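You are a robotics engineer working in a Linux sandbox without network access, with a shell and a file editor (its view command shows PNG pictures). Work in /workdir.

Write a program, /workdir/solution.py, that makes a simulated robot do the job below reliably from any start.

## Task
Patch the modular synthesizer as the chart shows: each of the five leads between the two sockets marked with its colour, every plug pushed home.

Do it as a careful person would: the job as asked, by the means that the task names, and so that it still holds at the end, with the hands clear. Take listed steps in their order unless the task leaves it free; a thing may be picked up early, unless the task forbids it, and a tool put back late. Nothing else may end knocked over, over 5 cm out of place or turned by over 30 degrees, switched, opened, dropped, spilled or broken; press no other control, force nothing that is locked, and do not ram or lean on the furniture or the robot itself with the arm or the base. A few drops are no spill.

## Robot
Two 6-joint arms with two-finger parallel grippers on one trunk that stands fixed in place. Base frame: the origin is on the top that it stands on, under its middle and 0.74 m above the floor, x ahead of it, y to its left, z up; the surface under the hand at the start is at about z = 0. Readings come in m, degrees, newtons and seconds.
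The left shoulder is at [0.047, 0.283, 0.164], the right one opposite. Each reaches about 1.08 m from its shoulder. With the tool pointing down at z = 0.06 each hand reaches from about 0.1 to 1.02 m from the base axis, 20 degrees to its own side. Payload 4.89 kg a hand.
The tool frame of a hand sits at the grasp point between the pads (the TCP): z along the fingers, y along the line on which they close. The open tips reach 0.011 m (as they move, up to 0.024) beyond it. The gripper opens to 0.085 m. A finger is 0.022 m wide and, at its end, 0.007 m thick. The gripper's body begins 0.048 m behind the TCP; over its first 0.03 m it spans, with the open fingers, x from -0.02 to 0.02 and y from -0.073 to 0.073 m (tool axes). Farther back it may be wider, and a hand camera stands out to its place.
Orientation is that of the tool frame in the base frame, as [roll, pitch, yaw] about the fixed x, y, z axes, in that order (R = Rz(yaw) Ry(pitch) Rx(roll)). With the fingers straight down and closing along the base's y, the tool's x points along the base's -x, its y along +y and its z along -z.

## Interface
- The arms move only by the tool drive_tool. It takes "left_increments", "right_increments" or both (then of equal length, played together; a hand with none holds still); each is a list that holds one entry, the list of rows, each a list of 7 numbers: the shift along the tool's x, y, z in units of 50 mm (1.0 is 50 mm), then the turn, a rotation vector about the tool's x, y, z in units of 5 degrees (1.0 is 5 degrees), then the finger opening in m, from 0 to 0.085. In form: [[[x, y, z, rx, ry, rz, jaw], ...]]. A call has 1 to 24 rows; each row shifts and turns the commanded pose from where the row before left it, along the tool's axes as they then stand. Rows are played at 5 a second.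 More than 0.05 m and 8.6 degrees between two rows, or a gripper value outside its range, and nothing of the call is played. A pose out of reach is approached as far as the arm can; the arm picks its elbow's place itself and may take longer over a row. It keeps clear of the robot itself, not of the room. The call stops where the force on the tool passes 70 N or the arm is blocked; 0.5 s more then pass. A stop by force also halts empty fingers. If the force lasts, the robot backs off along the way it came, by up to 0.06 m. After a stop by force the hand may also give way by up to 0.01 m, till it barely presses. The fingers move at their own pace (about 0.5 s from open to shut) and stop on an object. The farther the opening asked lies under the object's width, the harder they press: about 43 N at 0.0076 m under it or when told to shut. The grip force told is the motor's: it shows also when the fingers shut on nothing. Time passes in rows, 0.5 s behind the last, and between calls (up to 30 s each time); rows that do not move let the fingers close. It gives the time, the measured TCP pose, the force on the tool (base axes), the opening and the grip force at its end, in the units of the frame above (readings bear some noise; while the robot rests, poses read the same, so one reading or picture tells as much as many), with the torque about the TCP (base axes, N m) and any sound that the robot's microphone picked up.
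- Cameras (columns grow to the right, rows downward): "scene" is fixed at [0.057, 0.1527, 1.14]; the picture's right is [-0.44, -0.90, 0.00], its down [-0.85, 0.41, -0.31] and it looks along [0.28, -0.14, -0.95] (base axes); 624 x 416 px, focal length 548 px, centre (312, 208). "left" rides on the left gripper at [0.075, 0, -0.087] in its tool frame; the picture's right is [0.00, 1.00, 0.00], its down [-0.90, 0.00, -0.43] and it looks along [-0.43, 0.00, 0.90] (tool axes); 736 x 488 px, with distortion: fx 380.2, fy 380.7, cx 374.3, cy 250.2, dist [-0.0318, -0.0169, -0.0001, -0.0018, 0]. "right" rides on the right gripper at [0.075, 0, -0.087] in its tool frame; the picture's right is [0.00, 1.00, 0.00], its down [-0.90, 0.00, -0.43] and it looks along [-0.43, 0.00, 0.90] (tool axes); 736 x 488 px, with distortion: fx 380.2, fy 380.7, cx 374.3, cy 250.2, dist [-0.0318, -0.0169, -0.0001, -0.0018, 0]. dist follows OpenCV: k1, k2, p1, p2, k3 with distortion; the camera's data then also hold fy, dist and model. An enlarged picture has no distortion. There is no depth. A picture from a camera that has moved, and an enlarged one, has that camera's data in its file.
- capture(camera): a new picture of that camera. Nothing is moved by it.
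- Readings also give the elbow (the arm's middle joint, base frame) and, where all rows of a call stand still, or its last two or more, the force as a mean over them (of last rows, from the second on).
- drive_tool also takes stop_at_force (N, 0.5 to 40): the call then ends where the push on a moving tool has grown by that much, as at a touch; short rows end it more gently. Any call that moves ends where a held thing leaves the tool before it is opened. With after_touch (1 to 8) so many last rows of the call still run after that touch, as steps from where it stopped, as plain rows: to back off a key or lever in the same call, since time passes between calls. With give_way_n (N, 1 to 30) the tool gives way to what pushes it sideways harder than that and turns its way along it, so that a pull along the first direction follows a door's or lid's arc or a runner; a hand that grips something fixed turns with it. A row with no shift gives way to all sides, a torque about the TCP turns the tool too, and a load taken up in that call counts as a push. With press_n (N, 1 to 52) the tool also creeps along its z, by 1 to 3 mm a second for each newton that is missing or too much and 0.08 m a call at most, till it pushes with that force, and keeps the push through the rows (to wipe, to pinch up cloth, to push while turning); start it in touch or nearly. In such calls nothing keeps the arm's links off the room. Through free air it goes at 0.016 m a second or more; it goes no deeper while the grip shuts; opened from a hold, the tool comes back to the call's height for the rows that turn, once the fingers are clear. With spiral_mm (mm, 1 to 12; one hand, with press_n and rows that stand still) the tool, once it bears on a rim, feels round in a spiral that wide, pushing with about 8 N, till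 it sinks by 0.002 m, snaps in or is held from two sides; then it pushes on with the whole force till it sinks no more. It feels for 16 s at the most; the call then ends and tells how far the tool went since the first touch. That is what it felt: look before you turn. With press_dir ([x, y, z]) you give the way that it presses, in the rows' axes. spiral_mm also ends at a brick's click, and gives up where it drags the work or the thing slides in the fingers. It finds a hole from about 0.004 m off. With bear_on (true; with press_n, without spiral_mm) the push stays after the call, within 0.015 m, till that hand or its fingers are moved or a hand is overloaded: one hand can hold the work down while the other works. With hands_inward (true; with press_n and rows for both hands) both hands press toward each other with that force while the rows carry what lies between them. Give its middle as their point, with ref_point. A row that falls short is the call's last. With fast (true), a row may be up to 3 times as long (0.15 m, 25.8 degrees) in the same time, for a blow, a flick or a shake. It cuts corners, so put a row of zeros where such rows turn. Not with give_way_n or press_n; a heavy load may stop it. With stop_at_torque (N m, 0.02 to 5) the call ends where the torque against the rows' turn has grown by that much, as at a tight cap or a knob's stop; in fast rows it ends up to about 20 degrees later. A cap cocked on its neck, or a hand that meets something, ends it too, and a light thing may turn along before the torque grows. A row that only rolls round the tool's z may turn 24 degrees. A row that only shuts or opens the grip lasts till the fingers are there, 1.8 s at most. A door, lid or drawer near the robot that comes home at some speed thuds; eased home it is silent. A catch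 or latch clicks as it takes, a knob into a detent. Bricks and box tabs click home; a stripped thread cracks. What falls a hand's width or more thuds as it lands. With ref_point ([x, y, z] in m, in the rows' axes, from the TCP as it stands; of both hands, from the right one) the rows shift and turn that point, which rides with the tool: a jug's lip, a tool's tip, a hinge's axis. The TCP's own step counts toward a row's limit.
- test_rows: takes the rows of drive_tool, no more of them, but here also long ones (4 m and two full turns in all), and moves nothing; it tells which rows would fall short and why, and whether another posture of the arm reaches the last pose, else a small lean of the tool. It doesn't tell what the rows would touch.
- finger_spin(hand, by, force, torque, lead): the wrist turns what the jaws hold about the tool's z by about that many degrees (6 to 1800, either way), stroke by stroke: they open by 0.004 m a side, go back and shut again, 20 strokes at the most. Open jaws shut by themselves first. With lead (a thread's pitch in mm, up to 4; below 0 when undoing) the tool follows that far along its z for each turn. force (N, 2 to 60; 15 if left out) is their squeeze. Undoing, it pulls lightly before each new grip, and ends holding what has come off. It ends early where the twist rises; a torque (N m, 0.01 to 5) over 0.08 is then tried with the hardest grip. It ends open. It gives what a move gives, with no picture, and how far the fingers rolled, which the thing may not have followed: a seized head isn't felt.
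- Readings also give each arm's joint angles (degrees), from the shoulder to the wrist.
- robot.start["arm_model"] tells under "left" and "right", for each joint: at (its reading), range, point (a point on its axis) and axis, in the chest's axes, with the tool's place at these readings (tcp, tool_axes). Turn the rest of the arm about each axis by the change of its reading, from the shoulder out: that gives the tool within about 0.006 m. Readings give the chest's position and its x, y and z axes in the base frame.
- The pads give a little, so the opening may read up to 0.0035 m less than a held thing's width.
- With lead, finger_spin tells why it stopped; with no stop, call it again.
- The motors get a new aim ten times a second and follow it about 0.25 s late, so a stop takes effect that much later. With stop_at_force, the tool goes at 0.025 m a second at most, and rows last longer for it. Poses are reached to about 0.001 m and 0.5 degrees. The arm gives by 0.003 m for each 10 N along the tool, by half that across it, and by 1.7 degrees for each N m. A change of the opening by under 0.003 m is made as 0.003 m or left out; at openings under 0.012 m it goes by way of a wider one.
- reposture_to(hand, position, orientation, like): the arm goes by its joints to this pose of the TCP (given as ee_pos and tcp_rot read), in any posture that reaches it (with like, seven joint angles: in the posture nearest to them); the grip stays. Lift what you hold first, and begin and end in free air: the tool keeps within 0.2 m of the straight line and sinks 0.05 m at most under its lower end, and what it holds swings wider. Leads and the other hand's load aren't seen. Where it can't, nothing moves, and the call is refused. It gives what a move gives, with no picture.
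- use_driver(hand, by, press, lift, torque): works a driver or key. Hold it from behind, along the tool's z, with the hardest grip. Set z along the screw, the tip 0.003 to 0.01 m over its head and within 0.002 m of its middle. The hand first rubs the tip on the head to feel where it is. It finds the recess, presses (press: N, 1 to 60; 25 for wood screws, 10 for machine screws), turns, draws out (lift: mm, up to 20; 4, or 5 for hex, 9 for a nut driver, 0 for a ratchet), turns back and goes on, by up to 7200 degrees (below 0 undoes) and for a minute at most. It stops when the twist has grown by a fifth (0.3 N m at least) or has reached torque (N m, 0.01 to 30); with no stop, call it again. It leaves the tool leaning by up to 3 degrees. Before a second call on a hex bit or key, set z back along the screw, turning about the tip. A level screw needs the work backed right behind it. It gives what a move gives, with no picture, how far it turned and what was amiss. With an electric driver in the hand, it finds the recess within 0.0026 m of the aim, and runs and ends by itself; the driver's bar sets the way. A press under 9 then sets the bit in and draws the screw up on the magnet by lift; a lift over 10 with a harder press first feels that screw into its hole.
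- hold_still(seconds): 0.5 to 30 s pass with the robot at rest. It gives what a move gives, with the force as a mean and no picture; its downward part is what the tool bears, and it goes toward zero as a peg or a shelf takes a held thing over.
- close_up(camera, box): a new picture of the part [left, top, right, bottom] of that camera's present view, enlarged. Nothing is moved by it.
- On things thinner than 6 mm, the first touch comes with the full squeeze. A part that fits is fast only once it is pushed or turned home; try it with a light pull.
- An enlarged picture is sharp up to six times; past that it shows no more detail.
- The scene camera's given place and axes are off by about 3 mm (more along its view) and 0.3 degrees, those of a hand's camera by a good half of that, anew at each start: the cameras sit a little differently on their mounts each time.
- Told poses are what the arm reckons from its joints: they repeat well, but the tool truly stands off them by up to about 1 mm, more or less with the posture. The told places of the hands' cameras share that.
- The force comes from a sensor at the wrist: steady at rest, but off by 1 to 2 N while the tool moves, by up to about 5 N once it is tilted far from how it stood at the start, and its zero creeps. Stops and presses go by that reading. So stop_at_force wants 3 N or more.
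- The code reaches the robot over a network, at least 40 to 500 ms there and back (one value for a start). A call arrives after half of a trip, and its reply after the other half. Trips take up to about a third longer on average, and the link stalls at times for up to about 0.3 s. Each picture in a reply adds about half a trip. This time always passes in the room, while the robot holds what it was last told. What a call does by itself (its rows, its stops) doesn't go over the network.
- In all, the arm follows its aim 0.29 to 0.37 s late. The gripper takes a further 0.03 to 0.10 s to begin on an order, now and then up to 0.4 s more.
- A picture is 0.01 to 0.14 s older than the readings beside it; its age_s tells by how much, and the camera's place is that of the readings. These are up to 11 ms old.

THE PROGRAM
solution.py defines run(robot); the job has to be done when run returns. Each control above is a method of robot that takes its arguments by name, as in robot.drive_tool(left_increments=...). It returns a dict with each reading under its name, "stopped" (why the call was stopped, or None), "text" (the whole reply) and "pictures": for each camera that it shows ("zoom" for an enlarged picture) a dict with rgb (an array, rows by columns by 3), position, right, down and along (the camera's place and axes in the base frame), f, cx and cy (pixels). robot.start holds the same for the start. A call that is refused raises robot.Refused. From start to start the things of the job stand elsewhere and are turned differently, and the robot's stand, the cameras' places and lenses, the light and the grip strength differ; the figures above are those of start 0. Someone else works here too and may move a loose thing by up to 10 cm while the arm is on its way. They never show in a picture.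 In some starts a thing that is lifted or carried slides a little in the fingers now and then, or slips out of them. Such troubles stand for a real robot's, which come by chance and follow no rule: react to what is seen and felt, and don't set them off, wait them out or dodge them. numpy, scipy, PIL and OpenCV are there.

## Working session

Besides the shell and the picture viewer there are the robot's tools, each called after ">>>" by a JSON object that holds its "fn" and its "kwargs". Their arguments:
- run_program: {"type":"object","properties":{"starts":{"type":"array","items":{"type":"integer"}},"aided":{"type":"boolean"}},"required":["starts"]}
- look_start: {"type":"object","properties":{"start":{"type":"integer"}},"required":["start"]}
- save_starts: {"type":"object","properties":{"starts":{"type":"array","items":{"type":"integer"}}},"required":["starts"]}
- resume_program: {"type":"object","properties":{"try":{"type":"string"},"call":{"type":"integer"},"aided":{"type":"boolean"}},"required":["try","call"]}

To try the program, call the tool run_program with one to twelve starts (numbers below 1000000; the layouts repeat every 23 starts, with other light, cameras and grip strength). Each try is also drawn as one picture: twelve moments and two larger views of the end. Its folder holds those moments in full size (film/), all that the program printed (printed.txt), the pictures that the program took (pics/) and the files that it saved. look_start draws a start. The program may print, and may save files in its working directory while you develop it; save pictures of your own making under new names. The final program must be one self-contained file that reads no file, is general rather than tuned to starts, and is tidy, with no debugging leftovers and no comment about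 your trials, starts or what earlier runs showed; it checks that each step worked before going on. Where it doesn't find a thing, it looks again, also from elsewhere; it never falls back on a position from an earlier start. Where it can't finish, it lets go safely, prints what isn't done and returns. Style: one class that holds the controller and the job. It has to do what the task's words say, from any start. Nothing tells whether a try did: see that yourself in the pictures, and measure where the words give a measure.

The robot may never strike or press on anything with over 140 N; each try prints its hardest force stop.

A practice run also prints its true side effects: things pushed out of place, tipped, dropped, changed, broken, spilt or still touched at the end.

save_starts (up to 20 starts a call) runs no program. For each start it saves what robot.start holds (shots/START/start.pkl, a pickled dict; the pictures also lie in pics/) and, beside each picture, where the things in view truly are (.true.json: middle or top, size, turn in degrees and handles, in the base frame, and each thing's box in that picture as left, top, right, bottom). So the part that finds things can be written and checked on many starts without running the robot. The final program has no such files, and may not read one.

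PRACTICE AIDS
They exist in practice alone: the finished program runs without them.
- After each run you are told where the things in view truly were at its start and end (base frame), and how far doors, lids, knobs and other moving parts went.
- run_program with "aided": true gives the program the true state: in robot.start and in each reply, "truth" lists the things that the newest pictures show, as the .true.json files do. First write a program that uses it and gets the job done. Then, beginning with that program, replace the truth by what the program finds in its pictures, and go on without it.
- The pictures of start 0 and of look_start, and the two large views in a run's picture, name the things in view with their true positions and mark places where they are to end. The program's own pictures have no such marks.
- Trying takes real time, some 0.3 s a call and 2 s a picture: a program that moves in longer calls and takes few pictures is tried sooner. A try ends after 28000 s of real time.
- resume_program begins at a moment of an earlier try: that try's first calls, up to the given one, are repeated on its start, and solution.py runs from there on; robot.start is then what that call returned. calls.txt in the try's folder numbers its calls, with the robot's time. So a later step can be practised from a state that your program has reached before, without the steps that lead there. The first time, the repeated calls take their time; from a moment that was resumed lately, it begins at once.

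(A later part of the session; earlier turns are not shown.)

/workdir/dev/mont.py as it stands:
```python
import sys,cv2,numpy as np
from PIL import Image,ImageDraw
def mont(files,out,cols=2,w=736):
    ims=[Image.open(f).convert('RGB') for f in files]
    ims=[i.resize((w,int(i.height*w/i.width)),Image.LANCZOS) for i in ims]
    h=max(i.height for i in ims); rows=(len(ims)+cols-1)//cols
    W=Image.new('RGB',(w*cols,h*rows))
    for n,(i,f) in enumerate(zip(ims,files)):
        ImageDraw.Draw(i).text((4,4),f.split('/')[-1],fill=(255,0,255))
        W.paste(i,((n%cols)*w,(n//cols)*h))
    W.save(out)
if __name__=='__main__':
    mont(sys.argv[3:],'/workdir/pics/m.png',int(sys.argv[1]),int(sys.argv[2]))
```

>>> {"fn": "run_program", "kwargs": {"starts": [74,97,115,116,117,118,119,120,121,122,123]}}

```text
start 74: the program ran to its end; ended at 1636 s after 644 calls; force stops 0; side effects: none; picture: runs/044_start74/film.png
truly, at the start (base frame, m): yellow patch lead middle [0.396, 0.376, 0.003]; yellow patch plug middle [0.348, 0.257, 0.007], turned 136.0 degrees; blue patch lead middle [0.21, -0.298, 0.003]; green patch lead middle [0.488, 0.386, 0.003]; green patch plug middle [0.45, 0.264, 0.007], turned 39.0 degrees; green patch plug middle [0.497, 0.255, 0.007], turned 141.0 degrees; purple patch lead middle [0.396, -0.424, 0.003]; purple patch plug middle [0.336, -0.309, 0.007], turned -6.0 degrees; purple patch plug middle [0.382, -0.295, 0.007], turned 0.0 degrees; patch chart middle [0.543, -0.015, 0.133], turned -93.0 degrees
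truly, at the end (base frame, m): red patch lead middle [0.398, 0.101, 0.09]; red patch plug middle [0.337, 0.133, 0.066], turned 41.0 degrees; red patch plug middle [0.337, 0.059, 0.066], turned -121.0 degrees; yellow patch lead middle [0.36, 0.031, 0.118]; yellow patch plug middle [0.337, -0.089, 0.066], turned 169.0 degrees; yellow patch plug middle [0.287, 0.133, 0.066], turned -141.0 degrees; blue patch lead middle [0.363, 0.055, 0.116]; blue patch plug middle [0.287, 0.059, 0.066], turned -120.0 degrees; blue patch plug middle [0.337, -0.015, 0.066], turned -103.0 degrees; green patch lead middle [0.265, -0.134, 0.107]; green patch plug middle [0.337, -0.163, 0.066], turned 132.0 degrees; green patch plug middle [0.237, -0.015, 0.066], turned -120.0 degrees; purple patch lead middle [0.329, -0.168, 0.084]; purple patch plug middle [0.287, -0.089, 0.066], turned -153.0 degrees; purple patch plug middle [0.287, -0.163, 0.066], turned 130.0 degrees
10

start 97: the program ran to its end; ended at 1391 s after 622 calls; force stops 0; side effects: none; picture: runs/044_start97/film.png
truly, at the start (base frame, m): red patch lead middle [0.224, 0.353, 0.003]; red patch plug middle [0.173, 0.234, 0.007], turned 134.0 degrees; yellow patch lead middle [0.396, 0.376, 0.003]; yellow patch plug middle [0.306, 0.281, 0.007], turned -14.0 degrees; yellow patch plug middle [0.348, 0.257, 0.007], turned 136.0 degrees; blue patch lead middle [0.21, -0.298, 0.003]; blue patch plug middle [0.117, -0.207, 0.007], turned 25.0 degrees; blue patch plug middle [0.157, -0.18, 0.007], turned -127.0 degrees; green patch lead middle [0.488, 0.386, 0.003]; green patch plug middle [0.45, 0.264, 0.007], turned 39.0 degrees; green patch plug middle [0.497, 0.255, 0.007], turned 141.0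 degrees; purple patch lead middle [0.396, -0.424, 0.003]; purple patch plug middle [0.336, -0.309, 0.007], turned -6.0 degrees; purple patch plug middle [0.382, -0.295, 0.007], turned 0.0 degrees; patch chart middle [0.543, -0.015, 0.133], turned -93.0 degrees
truly, at the end (base frame, m): red patch lead middle [0.398, 0.1, 0.09]; red patch plug middle [0.337, 0.133, 0.066], turned 59.0 degrees; red patch plug middle [0.337, 0.059, 0.066], turned -125.0 degrees; yellow patch lead middle [0.359, 0.032, 0.125]; yellow patch plug middle [0.337, -0.089, 0.066], turned 169.0 degrees; yellow patch plug middle [0.287, 0.133, 0.066], turned -144.0 degrees; blue patch lead middle [0.354, 0.065, 0.133]; blue patch plug middle [0.287, 0.059, 0.066], turned -121.0 degrees; blue patch plug middle [0.337, -0.015, 0.066], turned -106.0 degrees; green patch lead middle [0.258, -0.118, 0.149]; green patch plug middle [0.237, -0.015, 0.066], turned 17.0 degrees; green patch plug middle [0.337, -0.163, 0.066], turned 78.0 degrees; purple patch lead middle [0.29, -0.186, 0.096]; purple patch plug middle [0.287, -0.089, 0.066], turned -170.0 degrees; purple patch plug middle [0.287, -0.163, 0.066], turned 131.0 degrees
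10

start 115: the program ran to its end; ended at 1447 s after 615 calls; force stops 0; side effects: none; picture: runs/044_start115/film.png
truly, at the start (base frame, m): red patch lead middle [0.225, 0.267, 0.003]; yellow patch lead middle [0.315, 0.361, 0.003]; yellow patch plug middle [0.268, 0.241, 0.007], turned 8.0 degrees; yellow patch plug middle [0.314, 0.232, 0.007], turned 162.0 degrees; blue patch lead middle [0.194, -0.329, 0.003]; blue patch plug middle [0.123, -0.22, 0.007], turned 12.0 degrees; green patch lead middle [0.563, 0.398, 0.003]; green patch plug middle [0.487, 0.293, 0.007], turned 104.0 degrees; green patch plug middle [0.531, 0.273, 0.007], turned 121.0 degrees; purple patch lead middle [0.431, -0.383, 0.003]; purple patch plug middle [0.401, -0.257, 0.007], turned -20.0 degrees; purple patch plug middle [0.449, -0.254, 0.007], turned -14.0 degrees; patch chart middle [0.625, -0.022, 0.133], turned -90.0 degrees
truly, at the end (base frame, m): red patch lead middle [0.436, 0.14, 0.124]; red patch plug middle [0.387, 0.133, 0.066], turned -111.0 degrees; red patch plug middle [0.387, 0.059, 0.066], turned 4.0 degrees; yellow patch lead middle [0.36, 0.002, 0.122]; yellow patch plug middle [0.337, 0.133, 0.066], turned 76.0 degrees; yellow patch plug middle [0.387, -0.089, 0.066], turned 67.0 degrees; blue patch lead middle [0.409, 0.062, 0.135]; blue patch plug middle [0.337, 0.059, 0.066], turned -131.0 degrees; blue patch plug middle [0.387, -0.015, 0.066], turned -138.0 degrees; green patch lead middle [0.319, -0.105, 0.155]; green patch plug middle [0.287, -0.015, 0.066], turned 25.0 degrees; green patch plug middle [0.387, -0.163, 0.066], turned 78.0 degrees; purple patch lead middle [0.377, -0.175, 0.103]; purple patch plug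 middle [0.337, -0.163, 0.066], turned 90.0 degrees; purple patch plug middle [0.337, -0.089, 0.066], turned 5.0 degrees
10

start 116: the program ran to its end; ended at 1518 s after 629 calls; force stops 0; side effects: none; picture: runs/044_start116/film.png
truly, at the start (base frame, m): red patch lead middle [0.089, 0.234, 0.003]; red patch plug middle [0.131, 0.112, 0.007], turned 63.0 degrees; red patch plug middle [0.172, 0.135, 0.007], turned -162.0 degrees; yellow patch lead middle [0.446, 0.399, 0.006]; yellow patch plug middle [0.364, 0.302, 0.007], turned -25.0 degrees; yellow patch plug middle [0.403, 0.275, 0.007], turned -46.0 degrees; blue patch lead middle [0.241, -0.349, 0.003]; blue patch plug middle [0.187, -0.232, 0.007], turned 4.0 degrees; blue patch plug middle [0.233, -0.22, 0.007], turned -148.0 degrees; green patch lead middle [0.479, 0.393, 0.005]; green patch plug middle [0.512, 0.268, 0.007], turned -157.0 degrees; green patch plug middle [0.562, 0.292, 0.007], turned -152.0 degrees; purple patch lead middle [0.449, -0.443, 0.003]; purple patch plug middle [0.359, -0.35, 0.007], turned 11.0 degrees; purple patch plug middle [0.399, -0.324, 0.007], turned 16.0 degrees; patch chart middle [0.624, -0.019, 0.133], turned -92.0 degrees
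truly, at the end (base frame, m): red patch lead middle [0.363, 0.155, 0.096]; red patch plug middle [0.387, 0.059, 0.066], turned -158.0 degrees; red patch plug middle [0.387, 0.133, 0.066], turned -104.0 degrees; yellow patch lead middle [0.321, -0.002, 0.107]; yellow patch plug middle [0.337, 0.133, 0.066], turned -13.0 degrees; yellow patch plug middle [0.387, -0.089, 0.066], turned -110.0 degrees; blue patch lead middle [0.408, 0.064, 0.129]; blue patch plug middle [0.337, 0.059, 0.066], turned -127.0 degrees; blue patch plug middle [0.387, -0.015, 0.066], turned -121.0 degrees; green patch lead middle [0.32, -0.127, 0.117]; green patch plug middle [0.387, -0.163, 0.066], turned 125.0 degrees; green patch plug middle [0.287, -0.015, 0.066], turned -81.0 degrees; purple patch lead middle [0.321, -0.186, 0.097]; purple patch plug middle [0.337, -0.089, 0.066], turned 175.0 degrees; purple patch plug middle [0.337, -0.163, 0.066], turned 110.0 degrees
10

start 117: the program ran to its end; ended at 1492 s after 638 calls; force stops 0; side effects: none; picture: runs/044_start117/film.png
truly, at the start (base frame, m): red patch lead middle [0.27, 0.351, 0.003]; red patch plug middle [0.204, 0.239, 0.007], turned 13.0 degrees; red patch plug middle [0.249, 0.223, 0.007], turned 148.0 degrees; yellow patch lead middle [0.406, 0.418, 0.003]; yellow patch plug middle [0.371, 0.293, 0.007], turned 15.0 degrees; yellow patch plug middle [0.419, 0.289, 0.007], turned 168.0 degrees; blue patch lead middle [0.233, -0.415, 0.003]; blue patch plug middle [0.166, -0.304, 0.007], turned 11.0 degrees; blue patch plug middle [0.211, -0.287, 0.007], turned -142.0 degrees; green patch lead middle [0.553, 0.382, 0.003]; green patch plug middle [0.526, 0.255, 0.007], turned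 127.0 degrees; green patch plug middle [0.574, 0.254, 0.007], turned 145.0 degrees; purple patch lead middle [0.523, -0.445, 0.003]; purple patch plug middle [0.432, -0.352, 0.007], turned 11.0 degrees; purple patch plug middle [0.472, -0.325, 0.007], turned 16.0 degrees; patch chart middle [0.628, -0.03, 0.133], turned -87.0 degrees
truly, at the end (base frame, m): red patch lead middle [0.437, 0.138, 0.111]; red patch plug middle [0.387, 0.133, 0.066], turned -109.0 degrees; red patch plug middle [0.387, 0.059, 0.066], turned -6.0 degrees; yellow patch lead middle [0.4, 0.034, 0.135]; yellow patch plug middle [0.387, -0.089, 0.066], turned -164.0 degrees; yellow patch plug middle [0.337, 0.133, 0.066], turned -151.0 degrees; blue patch lead middle [0.376, 0.077, 0.149]; blue patch plug middle [0.387, -0.015, 0.066], turned -38.0 degrees; blue patch plug middle [0.337, 0.059, 0.066], turned -90.0 degrees; green patch lead middle [0.318, -0.131, 0.111]; green patch plug middle [0.387, -0.163, 0.066], turned 121.0 degrees; green patch plug middle [0.287, -0.015, 0.066], turned -85.0 degrees; purple patch lead middle [0.375, -0.176, 0.099]; purple patch plug middle [0.337, -0.163, 0.066], turned 86.0 degrees; purple patch plug middle [0.337, -0.089, 0.066], turned -3.0 degrees
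10

start 118: the program ran to its end; ended at 2638 s after 1081 calls; force stops 0; side effects: none; picture: runs/044_start118/film.png
truly, at the start (base frame, m): yellow patch lead middle [0.39, 0.399, 0.003]; yellow patch plug middle [0.355, 0.274, 0.007], turned 14.0 degrees; yellow patch plug middle [0.403, 0.27, 0.007], turned 168.0 degrees; blue patch lead middle [0.221, -0.422, 0.003]; blue patch plug middle [0.248, -0.295, 0.007], turned -32.0 degrees; blue patch plug middle [0.292, -0.314, 0.007], turned 175.0 degrees; green patch lead middle [0.485, 0.354, 0.003]; green patch plug middle [0.453, 0.229, 0.007], turned 125.0 degrees; green patch plug middle [0.501, 0.226, 0.007], turned 142.0 degrees; purple patch lead middle [0.469, -0.394, 0.003]; purple patch plug middle [0.409, -0.279, 0.007], turned -5.0 degrees; purple patch plug middle [0.455, -0.265, 0.007], turned 0.0 degrees; patch chart middle [0.634, 0.104, 0.133], turned -90.0 degrees
truly, at the end (base frame, m): red patch lead middle [0.343, 0.138, 0.096]; red patch plug middle [0.387, 0.059, 0.066], turned 171.0 degrees; red patch plug middle [0.387, 0.133, 0.066], turned -85.0 degrees; yellow patch lead middle [0.339, 0.022, 0.123]; yellow patch plug middle [0.387, -0.089, 0.066], turned 1.0 degrees; yellow patch plug middle [0.337, 0.133, 0.066], turned -44.0 degrees; blue patch lead middle [0.406, 0.067, 0.128]; blue patch plug middle [0.337, 0.059, 0.066], turned -125.0 degrees; blue patch plug middle [0.387, -0.015, 0.066], turned -68.0 degrees; green patch lead middle [0.32, -0.134, 0.096]; green patch plug middle [0.287, -0.015, 0.066], turned 64.0 degrees; green patch plug middle [0.387, -0.163, 0.066], turned -129.0 degrees; purple patch lead middle [0.368, -0.175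, 0.142]; purple patch plug middle [0.337, -0.163, 0.066], turned 88.0 degrees; purple patch plug middle [0.337, -0.089, 0.066], turned 4.0 degrees
10

start 119: the program ran to its end; ended at 1589 s after 667 calls; force stops 0; side effects: none; picture: runs/044_start119/film.png
truly, at the start (base frame, m): red patch lead middle [0.237, 0.316, 0.003]; red patch plug middle [0.192, 0.194, 0.007], turned 23.0 degrees; red patch plug middle [0.239, 0.186, 0.007], turned 158.0 degrees; yellow patch lead middle [0.345, 0.398, 0.003]; yellow patch plug middle [0.352, 0.269, 0.007], turned 33.0 degrees; yellow patch plug middle [0.398, 0.28, 0.007], turned -174.0 degrees; blue patch lead middle [0.295, -0.458, 0.003]; blue patch plug middle [0.28, -0.329, 0.007], turned -14.0 degrees; blue patch plug middle [0.328, -0.333, 0.007], turned -166.0 degrees; green patch lead middle [0.588, 0.391, 0.003]; green patch plug middle [0.522, 0.28, 0.007], turned 108.0 degrees; green patch plug middle [0.567, 0.263, 0.007], turned 126.0 degrees; purple patch lead middle [0.447, -0.443, 0.003]; purple patch plug middle [0.382, -0.331, 0.007], turned -3.0 degrees; purple patch plug middle [0.427, -0.315, 0.007], turned 2.0 degrees; patch chart middle [0.615, -0.044, 0.133], turned -89.0 degrees
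truly, at the end (base frame, m): red patch lead middle [0.443, 0.129, 0.103]; red patch plug middle [0.387, 0.133, 0.066], turned -116.0 degrees; red patch plug middle [0.387, 0.059, 0.066], turned -11.0 degrees; yellow patch lead middle [0.4, 0.033, 0.132]; yellow patch plug middle [0.387, -0.089, 0.066], turned -166.0 degrees; yellow patch plug middle [0.337, 0.133, 0.066], turned -147.0 degrees; blue patch lead middle [0.393, 0.074, 0.142]; blue patch plug middle [0.337, 0.059, 0.066], turned -122.0 degrees; blue patch plug middle [0.387, -0.015, 0.066], turned -79.0 degrees; green patch lead middle [0.311, -0.14, 0.112]; green patch plug middle [0.387, -0.163, 0.066], turned 128.0 degrees; green patch plug middle [0.287, -0.015, 0.066], turned -174.0 degrees; purple patch lead middle [0.391, -0.153, 0.095]; purple patch plug middle [0.337, -0.089, 0.066], turned 168.0 degrees; purple patch plug middle [0.337, -0.163, 0.066], turned 137.0 degrees
10

start 120: the program ran to its end; ended at 1460 s after 612 calls; force stops 0; side effects: none; picture: runs/044_start120/film.png
truly, at the start (base frame, m): red patch lead middle [0.224, 0.353, 0.003]; red patch plug middle [0.133, 0.26, 0.007], turned -1.0 degrees; red patch plug middle [0.173, 0.234, 0.007], turned 134.0 degrees; yellow patch lead middle [0.396, 0.376, 0.003]; yellow patch plug middle [0.306, 0.281, 0.007], turned -14.0 degrees; yellow patch plug middle [0.348, 0.257, 0.007], turned 136.0 degrees; blue patch lead middle [0.21, -0.298, 0.003]; blue patch plug middle [0.117, -0.207, 0.007], turned 25.0 degrees; blue patch plug middle [0.157, -0.18, 0.007], turned -127.0 degrees; green patch lead middle [0.488, 0.386, 0.003]; green patch plug middle [0.45, 0.264, 0.007], turned 39.0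 degrees; green patch plug middle [0.497, 0.255, 0.007], turned 141.0 degrees; purple patch lead middle [0.396, -0.424, 0.003]; purple patch plug middle [0.336, -0.309, 0.007], turned -6.0 degrees; purple patch plug middle [0.382, -0.295, 0.007], turned 0.0 degrees; patch chart middle [0.543, -0.015, 0.133], turned -93.0 degrees
truly, at the end (base frame, m): red patch lead middle [0.398, 0.1, 0.091]; red patch plug middle [0.337, 0.133, 0.066], turned 42.0 degrees; red patch plug middle [0.337, 0.059, 0.066], turned -121.0 degrees; yellow patch lead middle [0.356, 0.032, 0.128]; yellow patch plug middle [0.337, -0.089, 0.066], turned 180.0 degrees; yellow patch plug middle [0.287, 0.133, 0.066], turned -143.0 degrees; blue patch lead middle [0.354, 0.065, 0.135]; blue patch plug middle [0.287, 0.059, 0.066], turned -121.0 degrees; blue patch plug middle [0.337, -0.015, 0.066], turned -103.0 degrees; green patch lead middle [0.259, -0.116, 0.152]; green patch plug middle [0.237, -0.015, 0.066], turned 8.0 degrees; green patch plug middle [0.337, -0.163, 0.066], turned 78.0 degrees; purple patch lead middle [0.347, -0.145, 0.112]; purple patch plug middle [0.287, -0.089, 0.066], turned 169.0 degrees; purple patch plug middle [0.287, -0.163, 0.066], turned 128.0 degrees
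10

start 121: the program ran to its end; ended at 1501 s after 621 calls; force stops 0; side effects: none; picture: runs/044_start121/film.png
truly, at the start (base frame, m): red patch lead middle [0.21, 0.294, 0.003]; red patch plug middle [0.15, 0.179, 0.007], turned 16.0 degrees; red patch plug middle [0.195, 0.165, 0.007], turned 151.0 degrees; yellow patch lead middle [0.367, 0.405, 0.004]; yellow patch plug middle [0.339, 0.273, 0.007], turned 100.0 degrees; yellow patch plug middle [0.382, 0.284, 0.007], turned -88.0 degrees; blue patch lead middle [0.253, -0.301, 0.003]; blue patch plug middle [0.168, -0.202, 0.007], turned 20.0 degrees; blue patch plug middle [0.21, -0.178, 0.007], turned -132.0 degrees; green patch lead middle [0.437, 0.366, 0.005]; green patch plug middle [0.425, 0.244, 0.007], turned -177.0 degrees; green patch plug middle [0.473, 0.235, 0.007], turned 7.0 degrees; purple patch lead middle [0.344, -0.434, 0.003]; purple patch plug middle [0.323, -0.306, 0.007], turned -27.0 degrees; purple patch plug middle [0.371, -0.307, 0.007], turned -20.0 degrees; patch chart middle [0.624, 0.066, 0.133], turned -90.0 degrees
truly, at the end (base frame, m): red patch lead middle [0.379, 0.157, 0.096]; red patch plug middle [0.387, 0.059, 0.066], turned 174.0 degrees; red patch plug middle [0.387, 0.133, 0.066], turned -115.0 degrees; yellow patch lead middle [0.379, 0.025, 0.131]; yellow patch plug middle [0.387, -0.089, 0.066], turned 133.0 degrees; yellow patch plug middle [0.337, 0.133, 0.066], turned -124.0 degrees; blue patch lead middle [0.403, 0.066, 0.146]; blue patch plug middle [0.337, 0.059, 0.066], turned -109.0 degrees; blue patch plug middle [0.387, -0.015, 0.066], turned -72.0 degrees; green patch lead middle [0.318, -0.106, 0.156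]; green patch plug middle [0.287, -0.015, 0.066], turned 25.0 degrees; green patch plug middle [0.387, -0.163, 0.066], turned 88.0 degrees; purple patch lead middle [0.329, -0.188, 0.097]; purple patch plug middle [0.337, -0.089, 0.066], turned -171.0 degrees; purple patch plug middle [0.337, -0.163, 0.066], turned 122.0 degrees
10

start 122: the program ran to its end; ended at 6006 s after 4666 calls; force stops 2, the hardest at 406 N; side effects: patch purple is still touched; picture: runs/044_start122/film.png
truly, at the start (base frame, m): red patch lead middle [0.189, 0.272, 0.003]; red patch plug middle [0.154, 0.147, 0.007], turned 28.0 degrees; red patch plug middle [0.202, 0.143, 0.007], turned 163.0 degrees; yellow patch lead middle [0.353, 0.39, 0.003]; yellow patch plug middle [0.33, 0.262, 0.007], turned 20.0 degrees; yellow patch plug middle [0.378, 0.263, 0.007], turned 173.0 degrees; blue patch lead middle [0.223, -0.383, 0.003]; blue patch plug middle [0.132, -0.291, 0.007], turned 24.0 degrees; blue patch plug middle [0.172, -0.264, 0.007], turned -128.0 degrees; green patch lead middle [0.518, 0.351, 0.003]; green patch plug middle [0.456, 0.237, 0.007], turned 111.0 degrees; green patch plug middle [0.501, 0.222, 0.007], turned 128.0 degrees; purple patch lead middle [0.48, -0.38, 0.003]; purple patch plug middle [0.519, -0.256, 0.007], turned -51.0 degrees; purple patch plug middle [0.562, -0.279, 0.007], turned -45.0 degrees; patch chart middle [0.64, 0.059, 0.133], turned -90.0 degrees
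truly, at the end (base frame, m): red patch lead middle [0.189, 0.272, 0.003]; red patch plug middle [0.154, 0.147, 0.007], turned 28.0 degrees; red patch plug middle [0.202, 0.143, 0.007], turned 163.0 degrees; yellow patch lead middle [0.353, 0.39, 0.003]; yellow patch plug middle [0.378, 0.263, 0.007], turned 173.0 degrees; blue patch lead middle [0.223, -0.383, 0.003]; blue patch plug middle [0.132, -0.291, 0.007], turned 24.0 degrees; blue patch plug middle [0.172, -0.264, 0.007], turned -128.0 degrees; green patch lead middle [0.518, 0.351, 0.003]; green patch plug middle [0.456, 0.237, 0.007], turned 111.0 degrees; green patch plug middle [0.501, 0.222, 0.007], turned 128.0 degrees; purple patch lead middle [0.385, -0.102, 0.173]; purple patch plug middle [0.337, -0.163, 0.075], turned 83.0 degrees; purple patch plug middle [0.337, -0.089, 0.075], turned -54.0 degrees; patch chart middle [0.64, 0.059, 0.133], turned -90.0 degrees
Not patched: red, yellow, green, blue (a cable holds the left hand back).
2

start 123: the program ran to its end; ended at 1576 s after 623 calls; force stops 0; side effects: none; picture: runs/044_start123/film.png
truly, at the start (base frame, m): red patch lead middle [0.235, 0.349, 0.003]; red patch plug middle [0.233, 0.219, 0.007], turned 43.0 degrees; yellow patch lead middle [0.341, 0.415, 0.003]; yellow patch plug middle [0.333, 0.286, 0.007], turned 26.0 degrees; yellow patch plug middle [0.381, 0.292, 0.007], turned -180.0 degrees; blue patch lead middle [0.305, -0.466, 0.005]; blue patch plug middle [0.272, -0.341, 0.007], turned -176.0 degrees; blue patch plug middle [0.332, -0.335, 0.007], turned -180.0 degrees; green patch lead middle [0.56, 0.379, 0.003]; green patch plug middle [0.486, 0.272, 0.007], turned 105.0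 degrees; green patch plug middle [0.53, 0.253, 0.007], turned 122.0 degrees; purple patch lead middle [0.36, -0.406, 0.003]; purple patch plug middle [0.393, -0.286, 0.007], turned 157.0 degrees; purple patch plug middle [0.444, -0.299, 0.007], turned -54.0 degrees; patch chart middle [0.613, -0.028, 0.133], turned -91.0 degrees
truly, at the end (base frame, m): red patch lead middle [0.449, 0.098, 0.093]; red patch plug middle [0.387, 0.133, 0.066], turned 34.0 degrees; red patch plug middle [0.387, 0.059, 0.066], turned -134.0 degrees; yellow patch lead middle [0.367, 0.006, 0.113]; yellow patch plug middle [0.337, 0.133, 0.066], turned 96.0 degrees; yellow patch plug middle [0.387, -0.089, 0.066], turned 68.0 degrees; blue patch lead middle [0.412, 0.057, 0.113]; blue patch plug middle [0.337, 0.059, 0.066], turned -133.0 degrees; blue patch plug middle [0.387, -0.015, 0.066], turned -107.0 degrees; green patch lead middle [0.313, -0.131, 0.127]; green patch plug middle [0.387, -0.163, 0.066], turned 130.0 degrees; green patch plug middle [0.287, -0.015, 0.066], turned -128.0 degrees; purple patch lead middle [0.354, -0.083, 0.105]; purple patch plug middle [0.337, -0.163, 0.066], turned 101.0 degrees; purple patch plug middle [0.337, -0.089, 0.066], turned 1.0 degrees
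10
```

```bash
cd /workdir; sort -k2 -n /tmp/mon.log | tail -2; grep -n "STOP\|SETBACK" runs/044_start122/log.txt | grep -v "changed by as much" | head -20 | cut -c1-260; grep -n "INSERT\|PICK\|pushed\|standing\|UNPLUG\|SEIZE" runs/044_start122/log.txt | head -40 | cut -c1-200
```

```text
11:55:51 1700 2284  27 15 158 15 255 15 229 15 123 15 123 15 158 15 164 15 179 15 169 15 123 15 155 
11:21:19 2524 1459  27 15 265 15 250 15 225 15 205 15 204 15 259 15 261 15 261 15 206 15 221 15 255 
200: 363.6 SETBACK a cable holds the left hand back
219: 392.9 SETBACK a cable holds the left hand back
237: 428.4 SETBACK a cable holds the left hand back
256: 457.9 SETBACK a cable holds the left hand back
274: 492.9 SETBACK a cable holds the left hand back
292: 527.1 SETBACK a cable holds the left hand back
310: 562.3 SETBACK a cable holds the left hand back
315: 567.3 SETBACK a move met with resistance
334: 601.9 SETBACK a cable holds the left hand back
352: 637.0 SETBACK a cable holds the left hand back
371: 671.1 SETBACK a cable holds the left hand back
389: 705.6 SETBACK a cable holds the left hand back
408: 740.1 SETBACK a cable holds the left hand back
426: 774.9 SETBACK a cable holds the left hand back
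431: 779.5 SETBACK a move met with resistance
449: 814.4 SETBACK a cable holds the left hand back
467: 849.6 SETBACK a cable holds the left hand back
485: 883.2 SETBACK a cable holds the left hand back
504: 913.7 SETBACK a cable holds the left hand back
521: 947.9 SETBACK a cable holds the left hand back
69:  99.7 PICK left purple [ 536.06 -226.12    7.  ] [ 0.48  0.88 -0.  ]
100: 157.0 INSERT right purple 1 [ 337.42 -162.18   59.8 ] [-0. -1.  0.]
111: 183.0 pushed 7:0 9:-0 11:4 12:8 15:9 18:10 19:15 21:19 25:18 28:14 31:15* 31:23* 38.200
114: 188.9 standing 1 (1.0, 26, 6, array([-0.44, -0.03,  0.19]))
136: 213.8 PICK right purple [ 325.37 -406.63    7.  ] [-0.29 -0.96 -0.  ]
162: 287.3 INSERT left purple 3 [337.24 -88.44  59.8 ] [-0. -1.  0.]
174: 317.0 pushed 9:0 11:2 13:4 15:4 18:4 20:9 21:12 25:11 28:11 30:12 31:17* 31:24* 38.100
183: 333.6 standing 3 (1.0, 26, 6, array([-0.05,  0.04, -0.38]))
```

View /workdir/runs/044_start122/film.png

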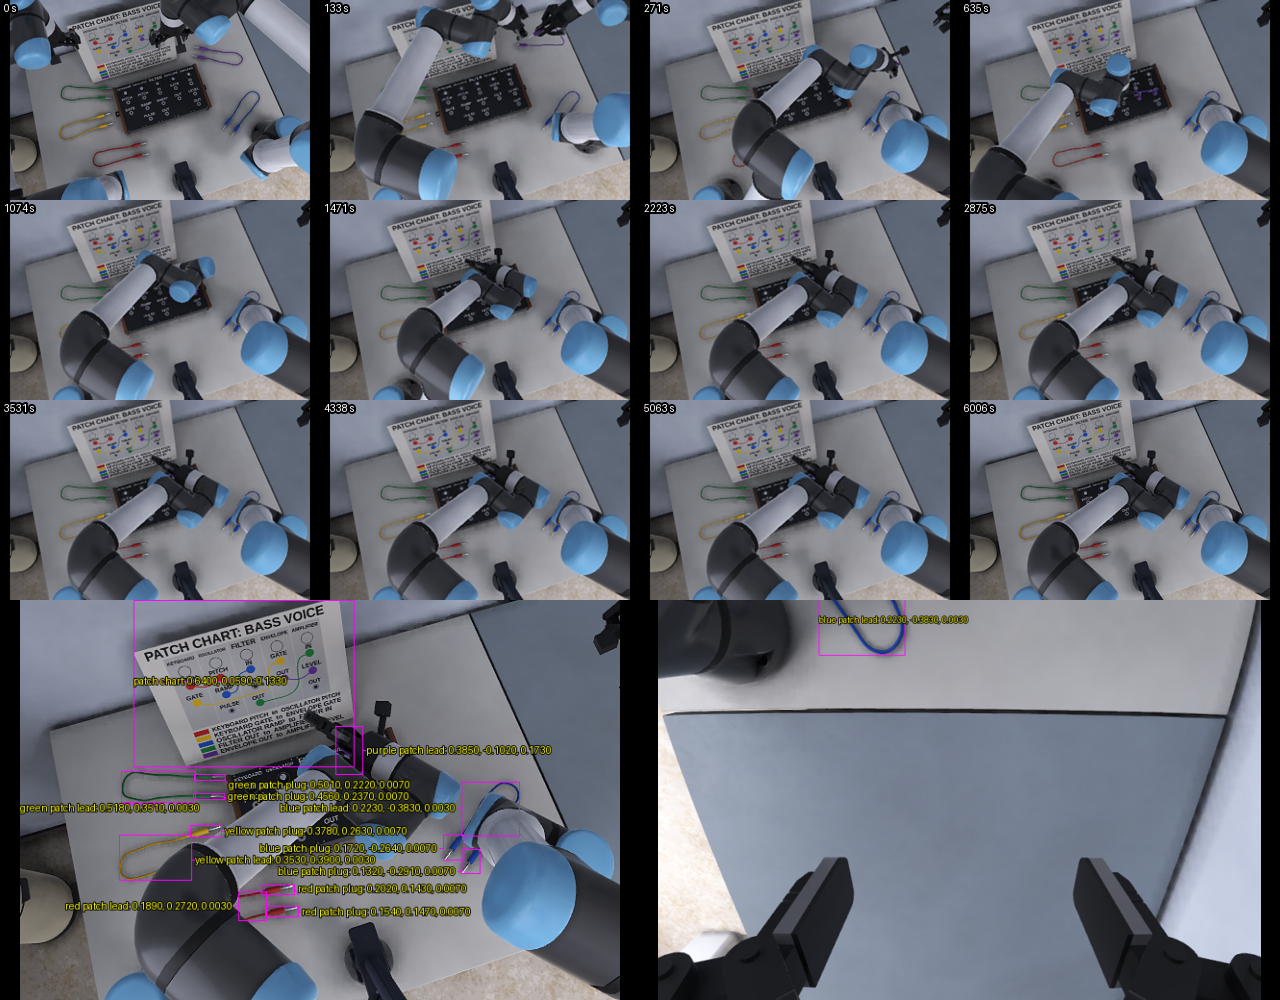

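```bash
cd /workdir; sed -n 150,240p runs/044_start122/log.txt | cut -c1-190 | sed 's/stopped in row \([0-9]*\).*/row \1/'; ls runs/044_start122 | grep '^s0' | head -20 | tr '\n' ' '
```

```text
 252.2   at left [ 315.83 -338.39  265.67] err [ 0.65  0.32 -0.25] 0.318 F [-0.5  0.2  0.6] w 0.041 j [ 55.  27.  87. 152.  66. 153.] D 0
 252.2 snap v027_l
 255.5   at left [ 384.23 -339.59  266.67] err [-0.95 -0.82  0.85] 0.318 F [-1.2  0.7  0.6] w 0.041 j [ 50.  31.  80. 147.  64. 148.] D 0
 255.5 snap v028_l
 255.5 seen (1.0, 22, array([0.98, 0.14, 1.19]), array([-0., -0.,  0.]))
 257.9   at left [ 349.63 -355.79  238.67] err [ 0.14  0.19 -0.54] 0.411 F [-0.1  1.   0.2] w 0.041 j [ 53.  32.  83. 152.  66. 152.] D 0
 260.0   at left [ 349.43 -396.99  195.47] err [-0.2  -0.01  0.07] 0.403 F [-0.8  0.2  0. ] w 0.041 j [ 55.  40.  77. 154.  68. 153.] D 0
 261.3   jaw left 0.000 0.014 37.700 [0.4 0.5 0.3]
 262.6   jaw right 0.030 0.030 0.200 [-0.9 -0.6  1. ]
 264.8   at right [ 349.67 -491.11  249.33] err [-0.37  0.26  0.01] 0.141 F [-1.2 -0.8  1.6] w 0.030 j [ -57.  -21.  120.   72.   73. -151.] D 0
 272.5   at right [ 360.07 -539.91  359.63] err [ 0.07  0.09 -0.37] 0.300 F [0.3 0.1 0.7] w 0.085 j [-46. -27. 108.  81.  90.  44.] D 0
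 287.3   at left [337.73 -85.09 224.97] err [ 0.49  0.25 -0.38] 0.121 F [-0.5 -0.8  0. ] w 0.014 j [ 43.   6. 106. 122.  79. -46.] D 0
 287.3 INSERT left purple 3 [337.24 -88.44  59.8 ] [-0. -1.  0.]
 291.4   at left [336.93 -84.99 145.57] err [-0.31  0.35  0.22] 0.222 F [-0.7 -0.5  0.1] w 0.014 j [ 43.  11. 113. 134.  79. -46.] D 0
 291.4 snap v029_l
 291.4 hold [(0.5, 8, 2, array([1.7, 0.4, 2.3])), (0.56, 9, 3, array([2.1, 0.4, 2.1]))]
 293.6   at left [337.73 -84.89 138.27] err [0.49 0.09 0.48] 0.226 F [-0.7  0.3  0.6] w 0.014 j [ 42.  11. 115. 139.  77. -46.] D 0
 293.6 probe 1.300 0.000
 297.4 STOP row 6
 297.4    slide [ 0.42 -0.03 -2.61] [-0.2  0.3 -0.6]
 298.6    slide [ 0.42  0.07 -2.71] [-0.4  0.7  1.8]
 299.8    slide [ 0.    0.81 -5.02] [-0.3  1.4  0.3]
 300.9    slide [ 0.12  0.89 -6.32] [-0.2  0.6 -0.2]
 302.1    slide [ 0.12  0.87 -8.61] [ 0.1 -0.1 -0.8]
 317.0 pushed 9:0 11:2 13:4 15:4 18:4 20:9 21:12 25:11 28:11 30:12 31:17* 31:24* 38.100
 320.3   jaw left 0.028 0.028 0.200 [-0.6 -0.1  0.8]
 322.5 STOP row 6
 322.5 SNAG [-0.9  0.5 -0.6] [335.93 -83.49 108.77]
 326.6   jaw left 0.050 0.050 0.000 [ 0.6 -0.1  0.7]
 329.7 STOP row 11
 329.7 SNAG [ 0.   0.3 -0.6] [336.63 -74.49 115.77]
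 331.7   jaw left 0.028 0.029 0.200 [-0.1 -0.4 -0.1]
 333.6 snap v030_l
 333.6 standing 3 (1.0, 26, 6, array([-0.05,  0.04, -0.38]))
 336.9 STOP row 9
 336.9 SNAG [-0.3 -0.4 -0.8] [336.93 -70.69 152.37]
 341.2   jaw left 0.050 0.050 0.100 [-0.3 -3.4 -0.8]
 343.0 STOP row 5
 343.0 SNAG [-0.6 -1.7 -1.7] [336.53 -48.19 139.27]
 345.0   jaw left 0.028 0.029 0.000 [-0.8 -1.8 -1.3]
 346.9 STOP row 5
 346.9 SNAG [-1.3 -1.3 -1.6] [336.13 -55.89 149.07]
 348.8   jaw left 0.050 0.050 0.000 [-2.1 -2.6 -4. ]
 350.3 STOP row 3
 350.3 SNAG [-2.3 -2.  -4.3] [336.23 -57.99 150.87]
 353.4 STOP row 9
 354.8   jaw left 0.028 0.028 0.000 [-1.8 -4.  -2.3]
 357.5 STOP row 9
 357.5 SNAG [-0.8 -0.8 -1.6] [342.03 -56.79 151.97]
 363.6   jaw left 0.050 0.050 0.000 [-0.5 -1.7 -1.3]
 363.6 SETBACK a cable holds the left hand back
 365.6 STOP row 2
 365.6 SNAG [-0.4 -2.1 -0.7] [312.23 -32.59 132.97]
 368.1 STOP row 6
 369.4   jaw left 0.028 0.029 1.300 [ 0.1 -8.2 -2.3]
 371.0 STOP row 2
 371.0 SNAG [ 0.5 -8.3 -2.6] [312.23 -23.19 124.87]
 375.6   jaw left 0.050 0.050 0.100 [-1.1  0.1  0.7]
 378.4 STOP row 6
 378.4 SNAG [-0.3 -0.8 -0.4] [327.93 -46.09 142.77]
 380.3   jaw left 0.028 0.029 0.000 [-0.1  0.4  0.1]
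 381.7 STOP row 2
 381.7 SNAG [-0.8 -0.3 -1.5] [327.53 -46.49 146.57]
 384.6 STOP row 7
 386.7   jaw left 0.050 0.050 0.100 [-1.9 -2.7 -2. ]
 388.1 STOP row 2
 388.1 SNAG [-2.6 -3.  -2.1] [340.03 -38.19 134.27]
 391.5 STOP row 10
 392.9   jaw left 0.028 0.029 1.200 [-0.7 -8.5 -1.4]
 392.9 SETBACK a cable holds the left hand back
 394.8 STOP row 2
 394.8 SNAG [-0.2 -8.8 -2.2] [314.33 -19.29 120.97]
 397.2 STOP row 5
 400.0   jaw left 0.050 0.050 0.100 [-0.4 -1.  -0.8]
 401.3 STOP row 2
 401.3 SNAG [-1.2 -3.2 -0.9] [314.53 -15.69 112.07]
 405.9   jaw left 0.028 0.029 0.200 [-0.6 -0.2 -0.1]
 409.2 STOP row 7
 409.2 SNAG [-0.9 -0.9 -2. ] [327.53 -39.49 141.47]
 413.7   jaw left 0.050 0.050 0.100 [-0.2  0.3  0.6]
 416.3 STOP row 6
 416.3 SNAG [-0.4 -0.2 -1.2] [307.93 -56.89 154.17]
 421.1   jaw left 0.028 0.029 0.100 [-2.  -6.6 -2.4]
 422.4 STOP row 2
 422.4 SNAG [-1.8 -6.5 -2.9] [339.43 -32.09 133.47]
 425.7 STOP row 10
 428.4   jaw left 0.050 0.050 0.100 [-0.9 -2.7 -0.8]
 428.4 SETBACK a cable holds the left hand back
 430.3 STOP row 2
 430.3 SNAG [-0.6 -3.8 -1.2] [317.33 -15.69 117.37]
 432.7 STOP row 6
s0199.jpg s0322.jpg s0329.jpg s0336.jpg s0343.jpg s0346.jpg s0350.jpg s0357.jpg s0363.jpg s0365.jpg s0371.jpg s0378.jpg s0381.jpg s0388.jpg s0392.jpg s0394.jpg s0401.jpg s0409.jpg s0416.jpg s0422.jpg 
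```

```bash
cd /workdir; R=runs/044_start122; python3 dev/mont.py 2 736 $R/v029_l.jpg $R/v030_l.jpg $R/s0322.jpg $R/s0343.jpg; grep -n "force stop\|passed\|406\|blocked" $R/calls.txt | head; grep -n "STOP" $R/log.txt | grep -v "changed by as much" | cut -c1-300 | head
```

```text
406:406 740.1 s drive_tool
851:851 1406.1 s drive_tool
1406:1406 2075.9 s drive_tool
1682:1682 2406.1 s drive_tool
1683:1683 2406.4 s close_up
2406:2406 3282.1 s drive_tool
3045:3045 4060.5 s drive_tool
3046:3046 4061.9 s drive_tool
3047:3047 4062.2 s close_up
3048:3048 4064.5 s drive_tool
759:1333.0 STOP stopped in row 1 (left hand): the force on the tool passed its limit at 406 N (the readings are from after the stop); the commanded pose is now the measured one
813:1400.0 STOP stopped in row 2 (left hand): the arm was blocked; the commanded pose is now the measured one
819:1407.2 STOP stopped in row 1 (left hand): the arm was blocked; the commanded pose is now the measured one
832:1423.7 STOP stopped in row 1 (left hand): the arm was blocked; the commanded pose is now the measured one
850:1443.5 STOP stopped in row 1 (left hand): the force on the tool passed its limit at 97 N (the readings are from after the stop); the commanded pose is now the measured one
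```

View /workdir/pics/m.png

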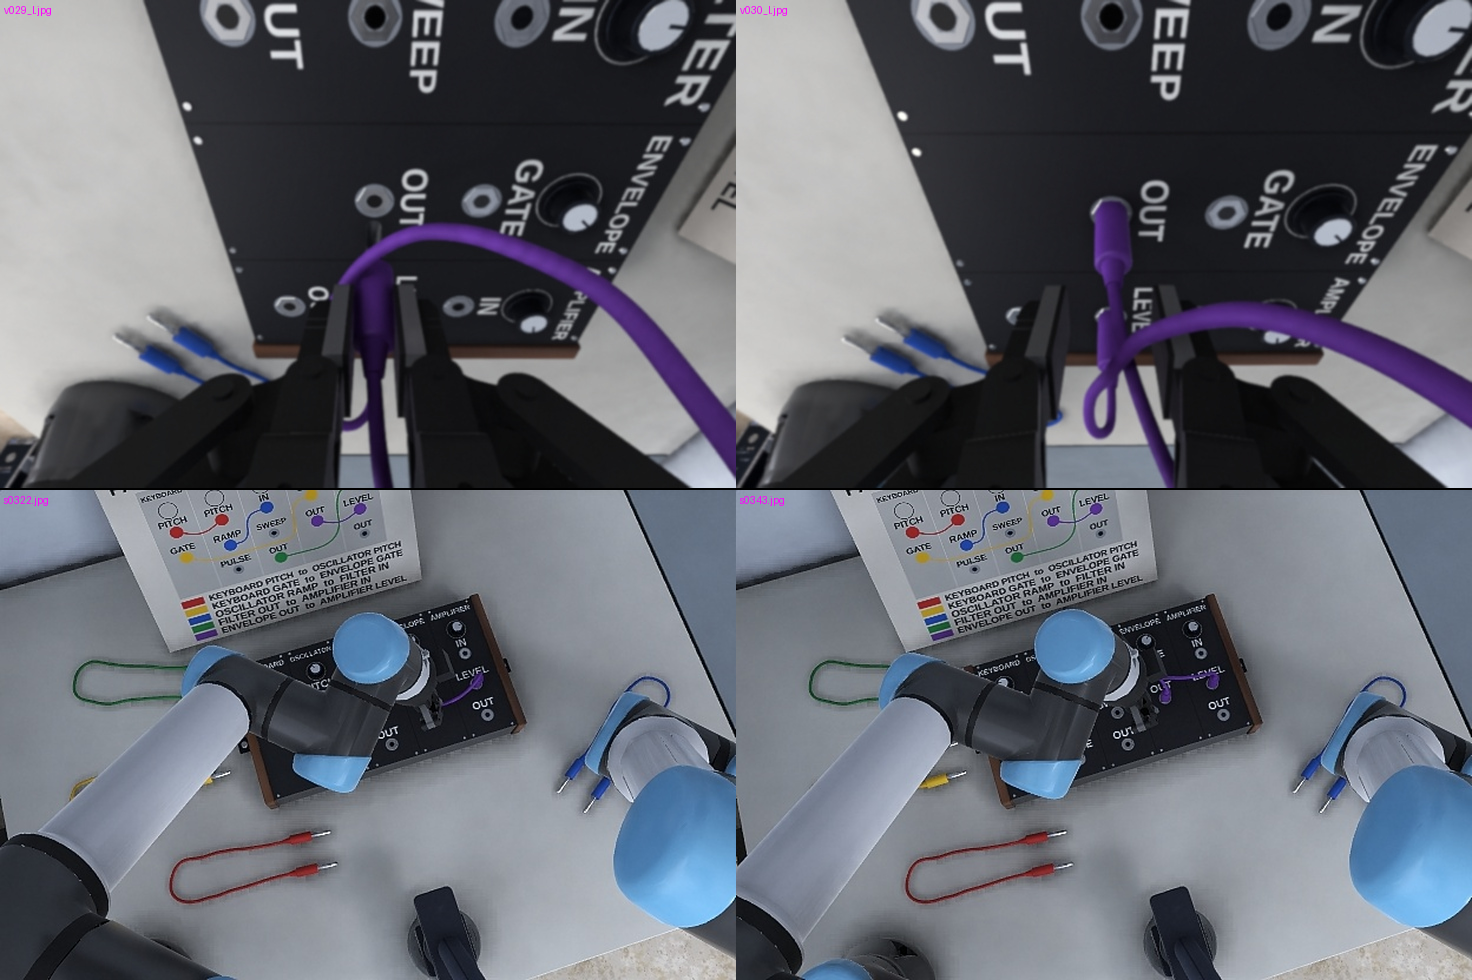

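```bash
cd /workdir; R=runs/044_start122; sed -n '735,765p' $R/log.txt | cut -c1-170 | sed 's/stopped in row \([0-9]*\) (left hand): the force on the tool changed.*/row \1/'; grep -n "  at \|SHORT\|standing" $R/log.txt | sed -n '60,75p' | cut -c1-200; grep -n "SNAG \[(" $R/log.txt | head -20 | cut -c1-160; python3 dev/mont.py 3 480 $R/s0567.jpg $R/s0779.jpg $(ls $R/s10*.jpg | head -1) $(ls $R/s12*.jpg | tail -1) $(ls $R/s133*.jpg | head -2)
```

```text
1303.8 SNAG [-3.  -2.4 -3.8] [462.73 -15.39 172.67]
1307.0   jaw left 0.050 0.050 0.000 [ 1.6 -1.2 -0.1]
1308.3 STOP row 2
1308.3 SNAG [-1.2 -2.3 -3. ] [463.53 -14.99 173.07]
1310.2   jaw left 0.028 0.029 1.600 [-4.5 -3.3 -4.7]
1310.2 SETBACK a cable holds the left hand back
1312.1 STOP row 3
1312.1 SNAG [-3.9 -2.4 -5.1] [462.33 -15.79 174.07]
1315.1   jaw left 0.050 0.050 0.000 [ 1.7 -1.3 -0.2]
1316.5 STOP row 2
1316.5 SNAG [ 0.2 -1.8 -1.8] [462.13 -15.79 175.27]
1318.2   jaw left 0.028 0.029 0.700 [-0.6 -1.3 -1.4]
1319.6 STOP row 2
1319.6 SNAG [-1.2 -2.2 -2.7] [460.63 -16.39 175.87]
1322.2   jaw left 0.050 0.050 0.100 [ 2.3 -1.3  0.1]
1323.5 STOP row 2
1323.5 SNAG [-1.1 -1.  -1.3] [462.03 -15.99 177.27]
1325.3   jaw left 0.028 0.028 1.000 [-2.9 -3.  -4.5]
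1326.7 STOP row 3
1326.7 SNAG [-2.6 -2.8 -3.7] [460.13 -16.29 177.77]
1329.3   jaw left 0.050 0.050 0.000 [ 1.8 -0.8  0. ]
1329.3 SETBACK a cable holds the left hand back
1329.3 order [(0.3, 'red'), (0.49, 'yellow'), (3.0, 'green'), (0.52, 'blue')]
1329.3 choices [(0.96, 'left', array([152., 112.,   7.])), (1.38, 'left', array([200., 108.,   7.])), (1.05, 'right', array([152., 112.,   7.])), (1.54, 'right', array([2
1333.0 STOP stopped in row 1 (left hand): the force on the tool passed its limit at 406 N (the readings are from after the stop); the commanded pose is now the measured o
1333.0 SNAG [('left', array([ 46.6,   7.9, -27.5]), array([478.33,  25.71,  84.67]))]
1333.0 SETBACK row 1 steps farther than a row can; nothing moved
1336.4 STOP row 1
1336.4 SNAG [ 18.2  -7.  -41.7] [485.63  15.01  71.87]
1339.4   jaw left 0.028 0.031 3.700 [-8.8 -1.7  3.9]
1341.0 STOP row 2
314: 565.7 SNAG [('left', array([-2. , -3. , -2.5]), array([338.83,  -8.29, 118.47]))]
430: 777.9 SNAG [('left', array([-2.7, -2.7, -2.3]), array([369.63,  -4.99, 125.27]))]
544: 981.7 SNAG [('left', array([-2.3, -3.1, -3.2]), array([395.03,  26.41, 127.47]))]
658:1181.8 SNAG [('left', array([-1.1, -4.8, -1.4]), array([451.73,  13.91, 132.57]))]
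760:1333.0 SNAG [('left', array([ 46.6,   7.9, -27.5]), array([478.33,  25.71,  84.67]))]
849:1441.6 SNAG [('left', array([ 31.5, -14.8, -26.5]), array([503.13,  -7.49, 128.87]))]
```

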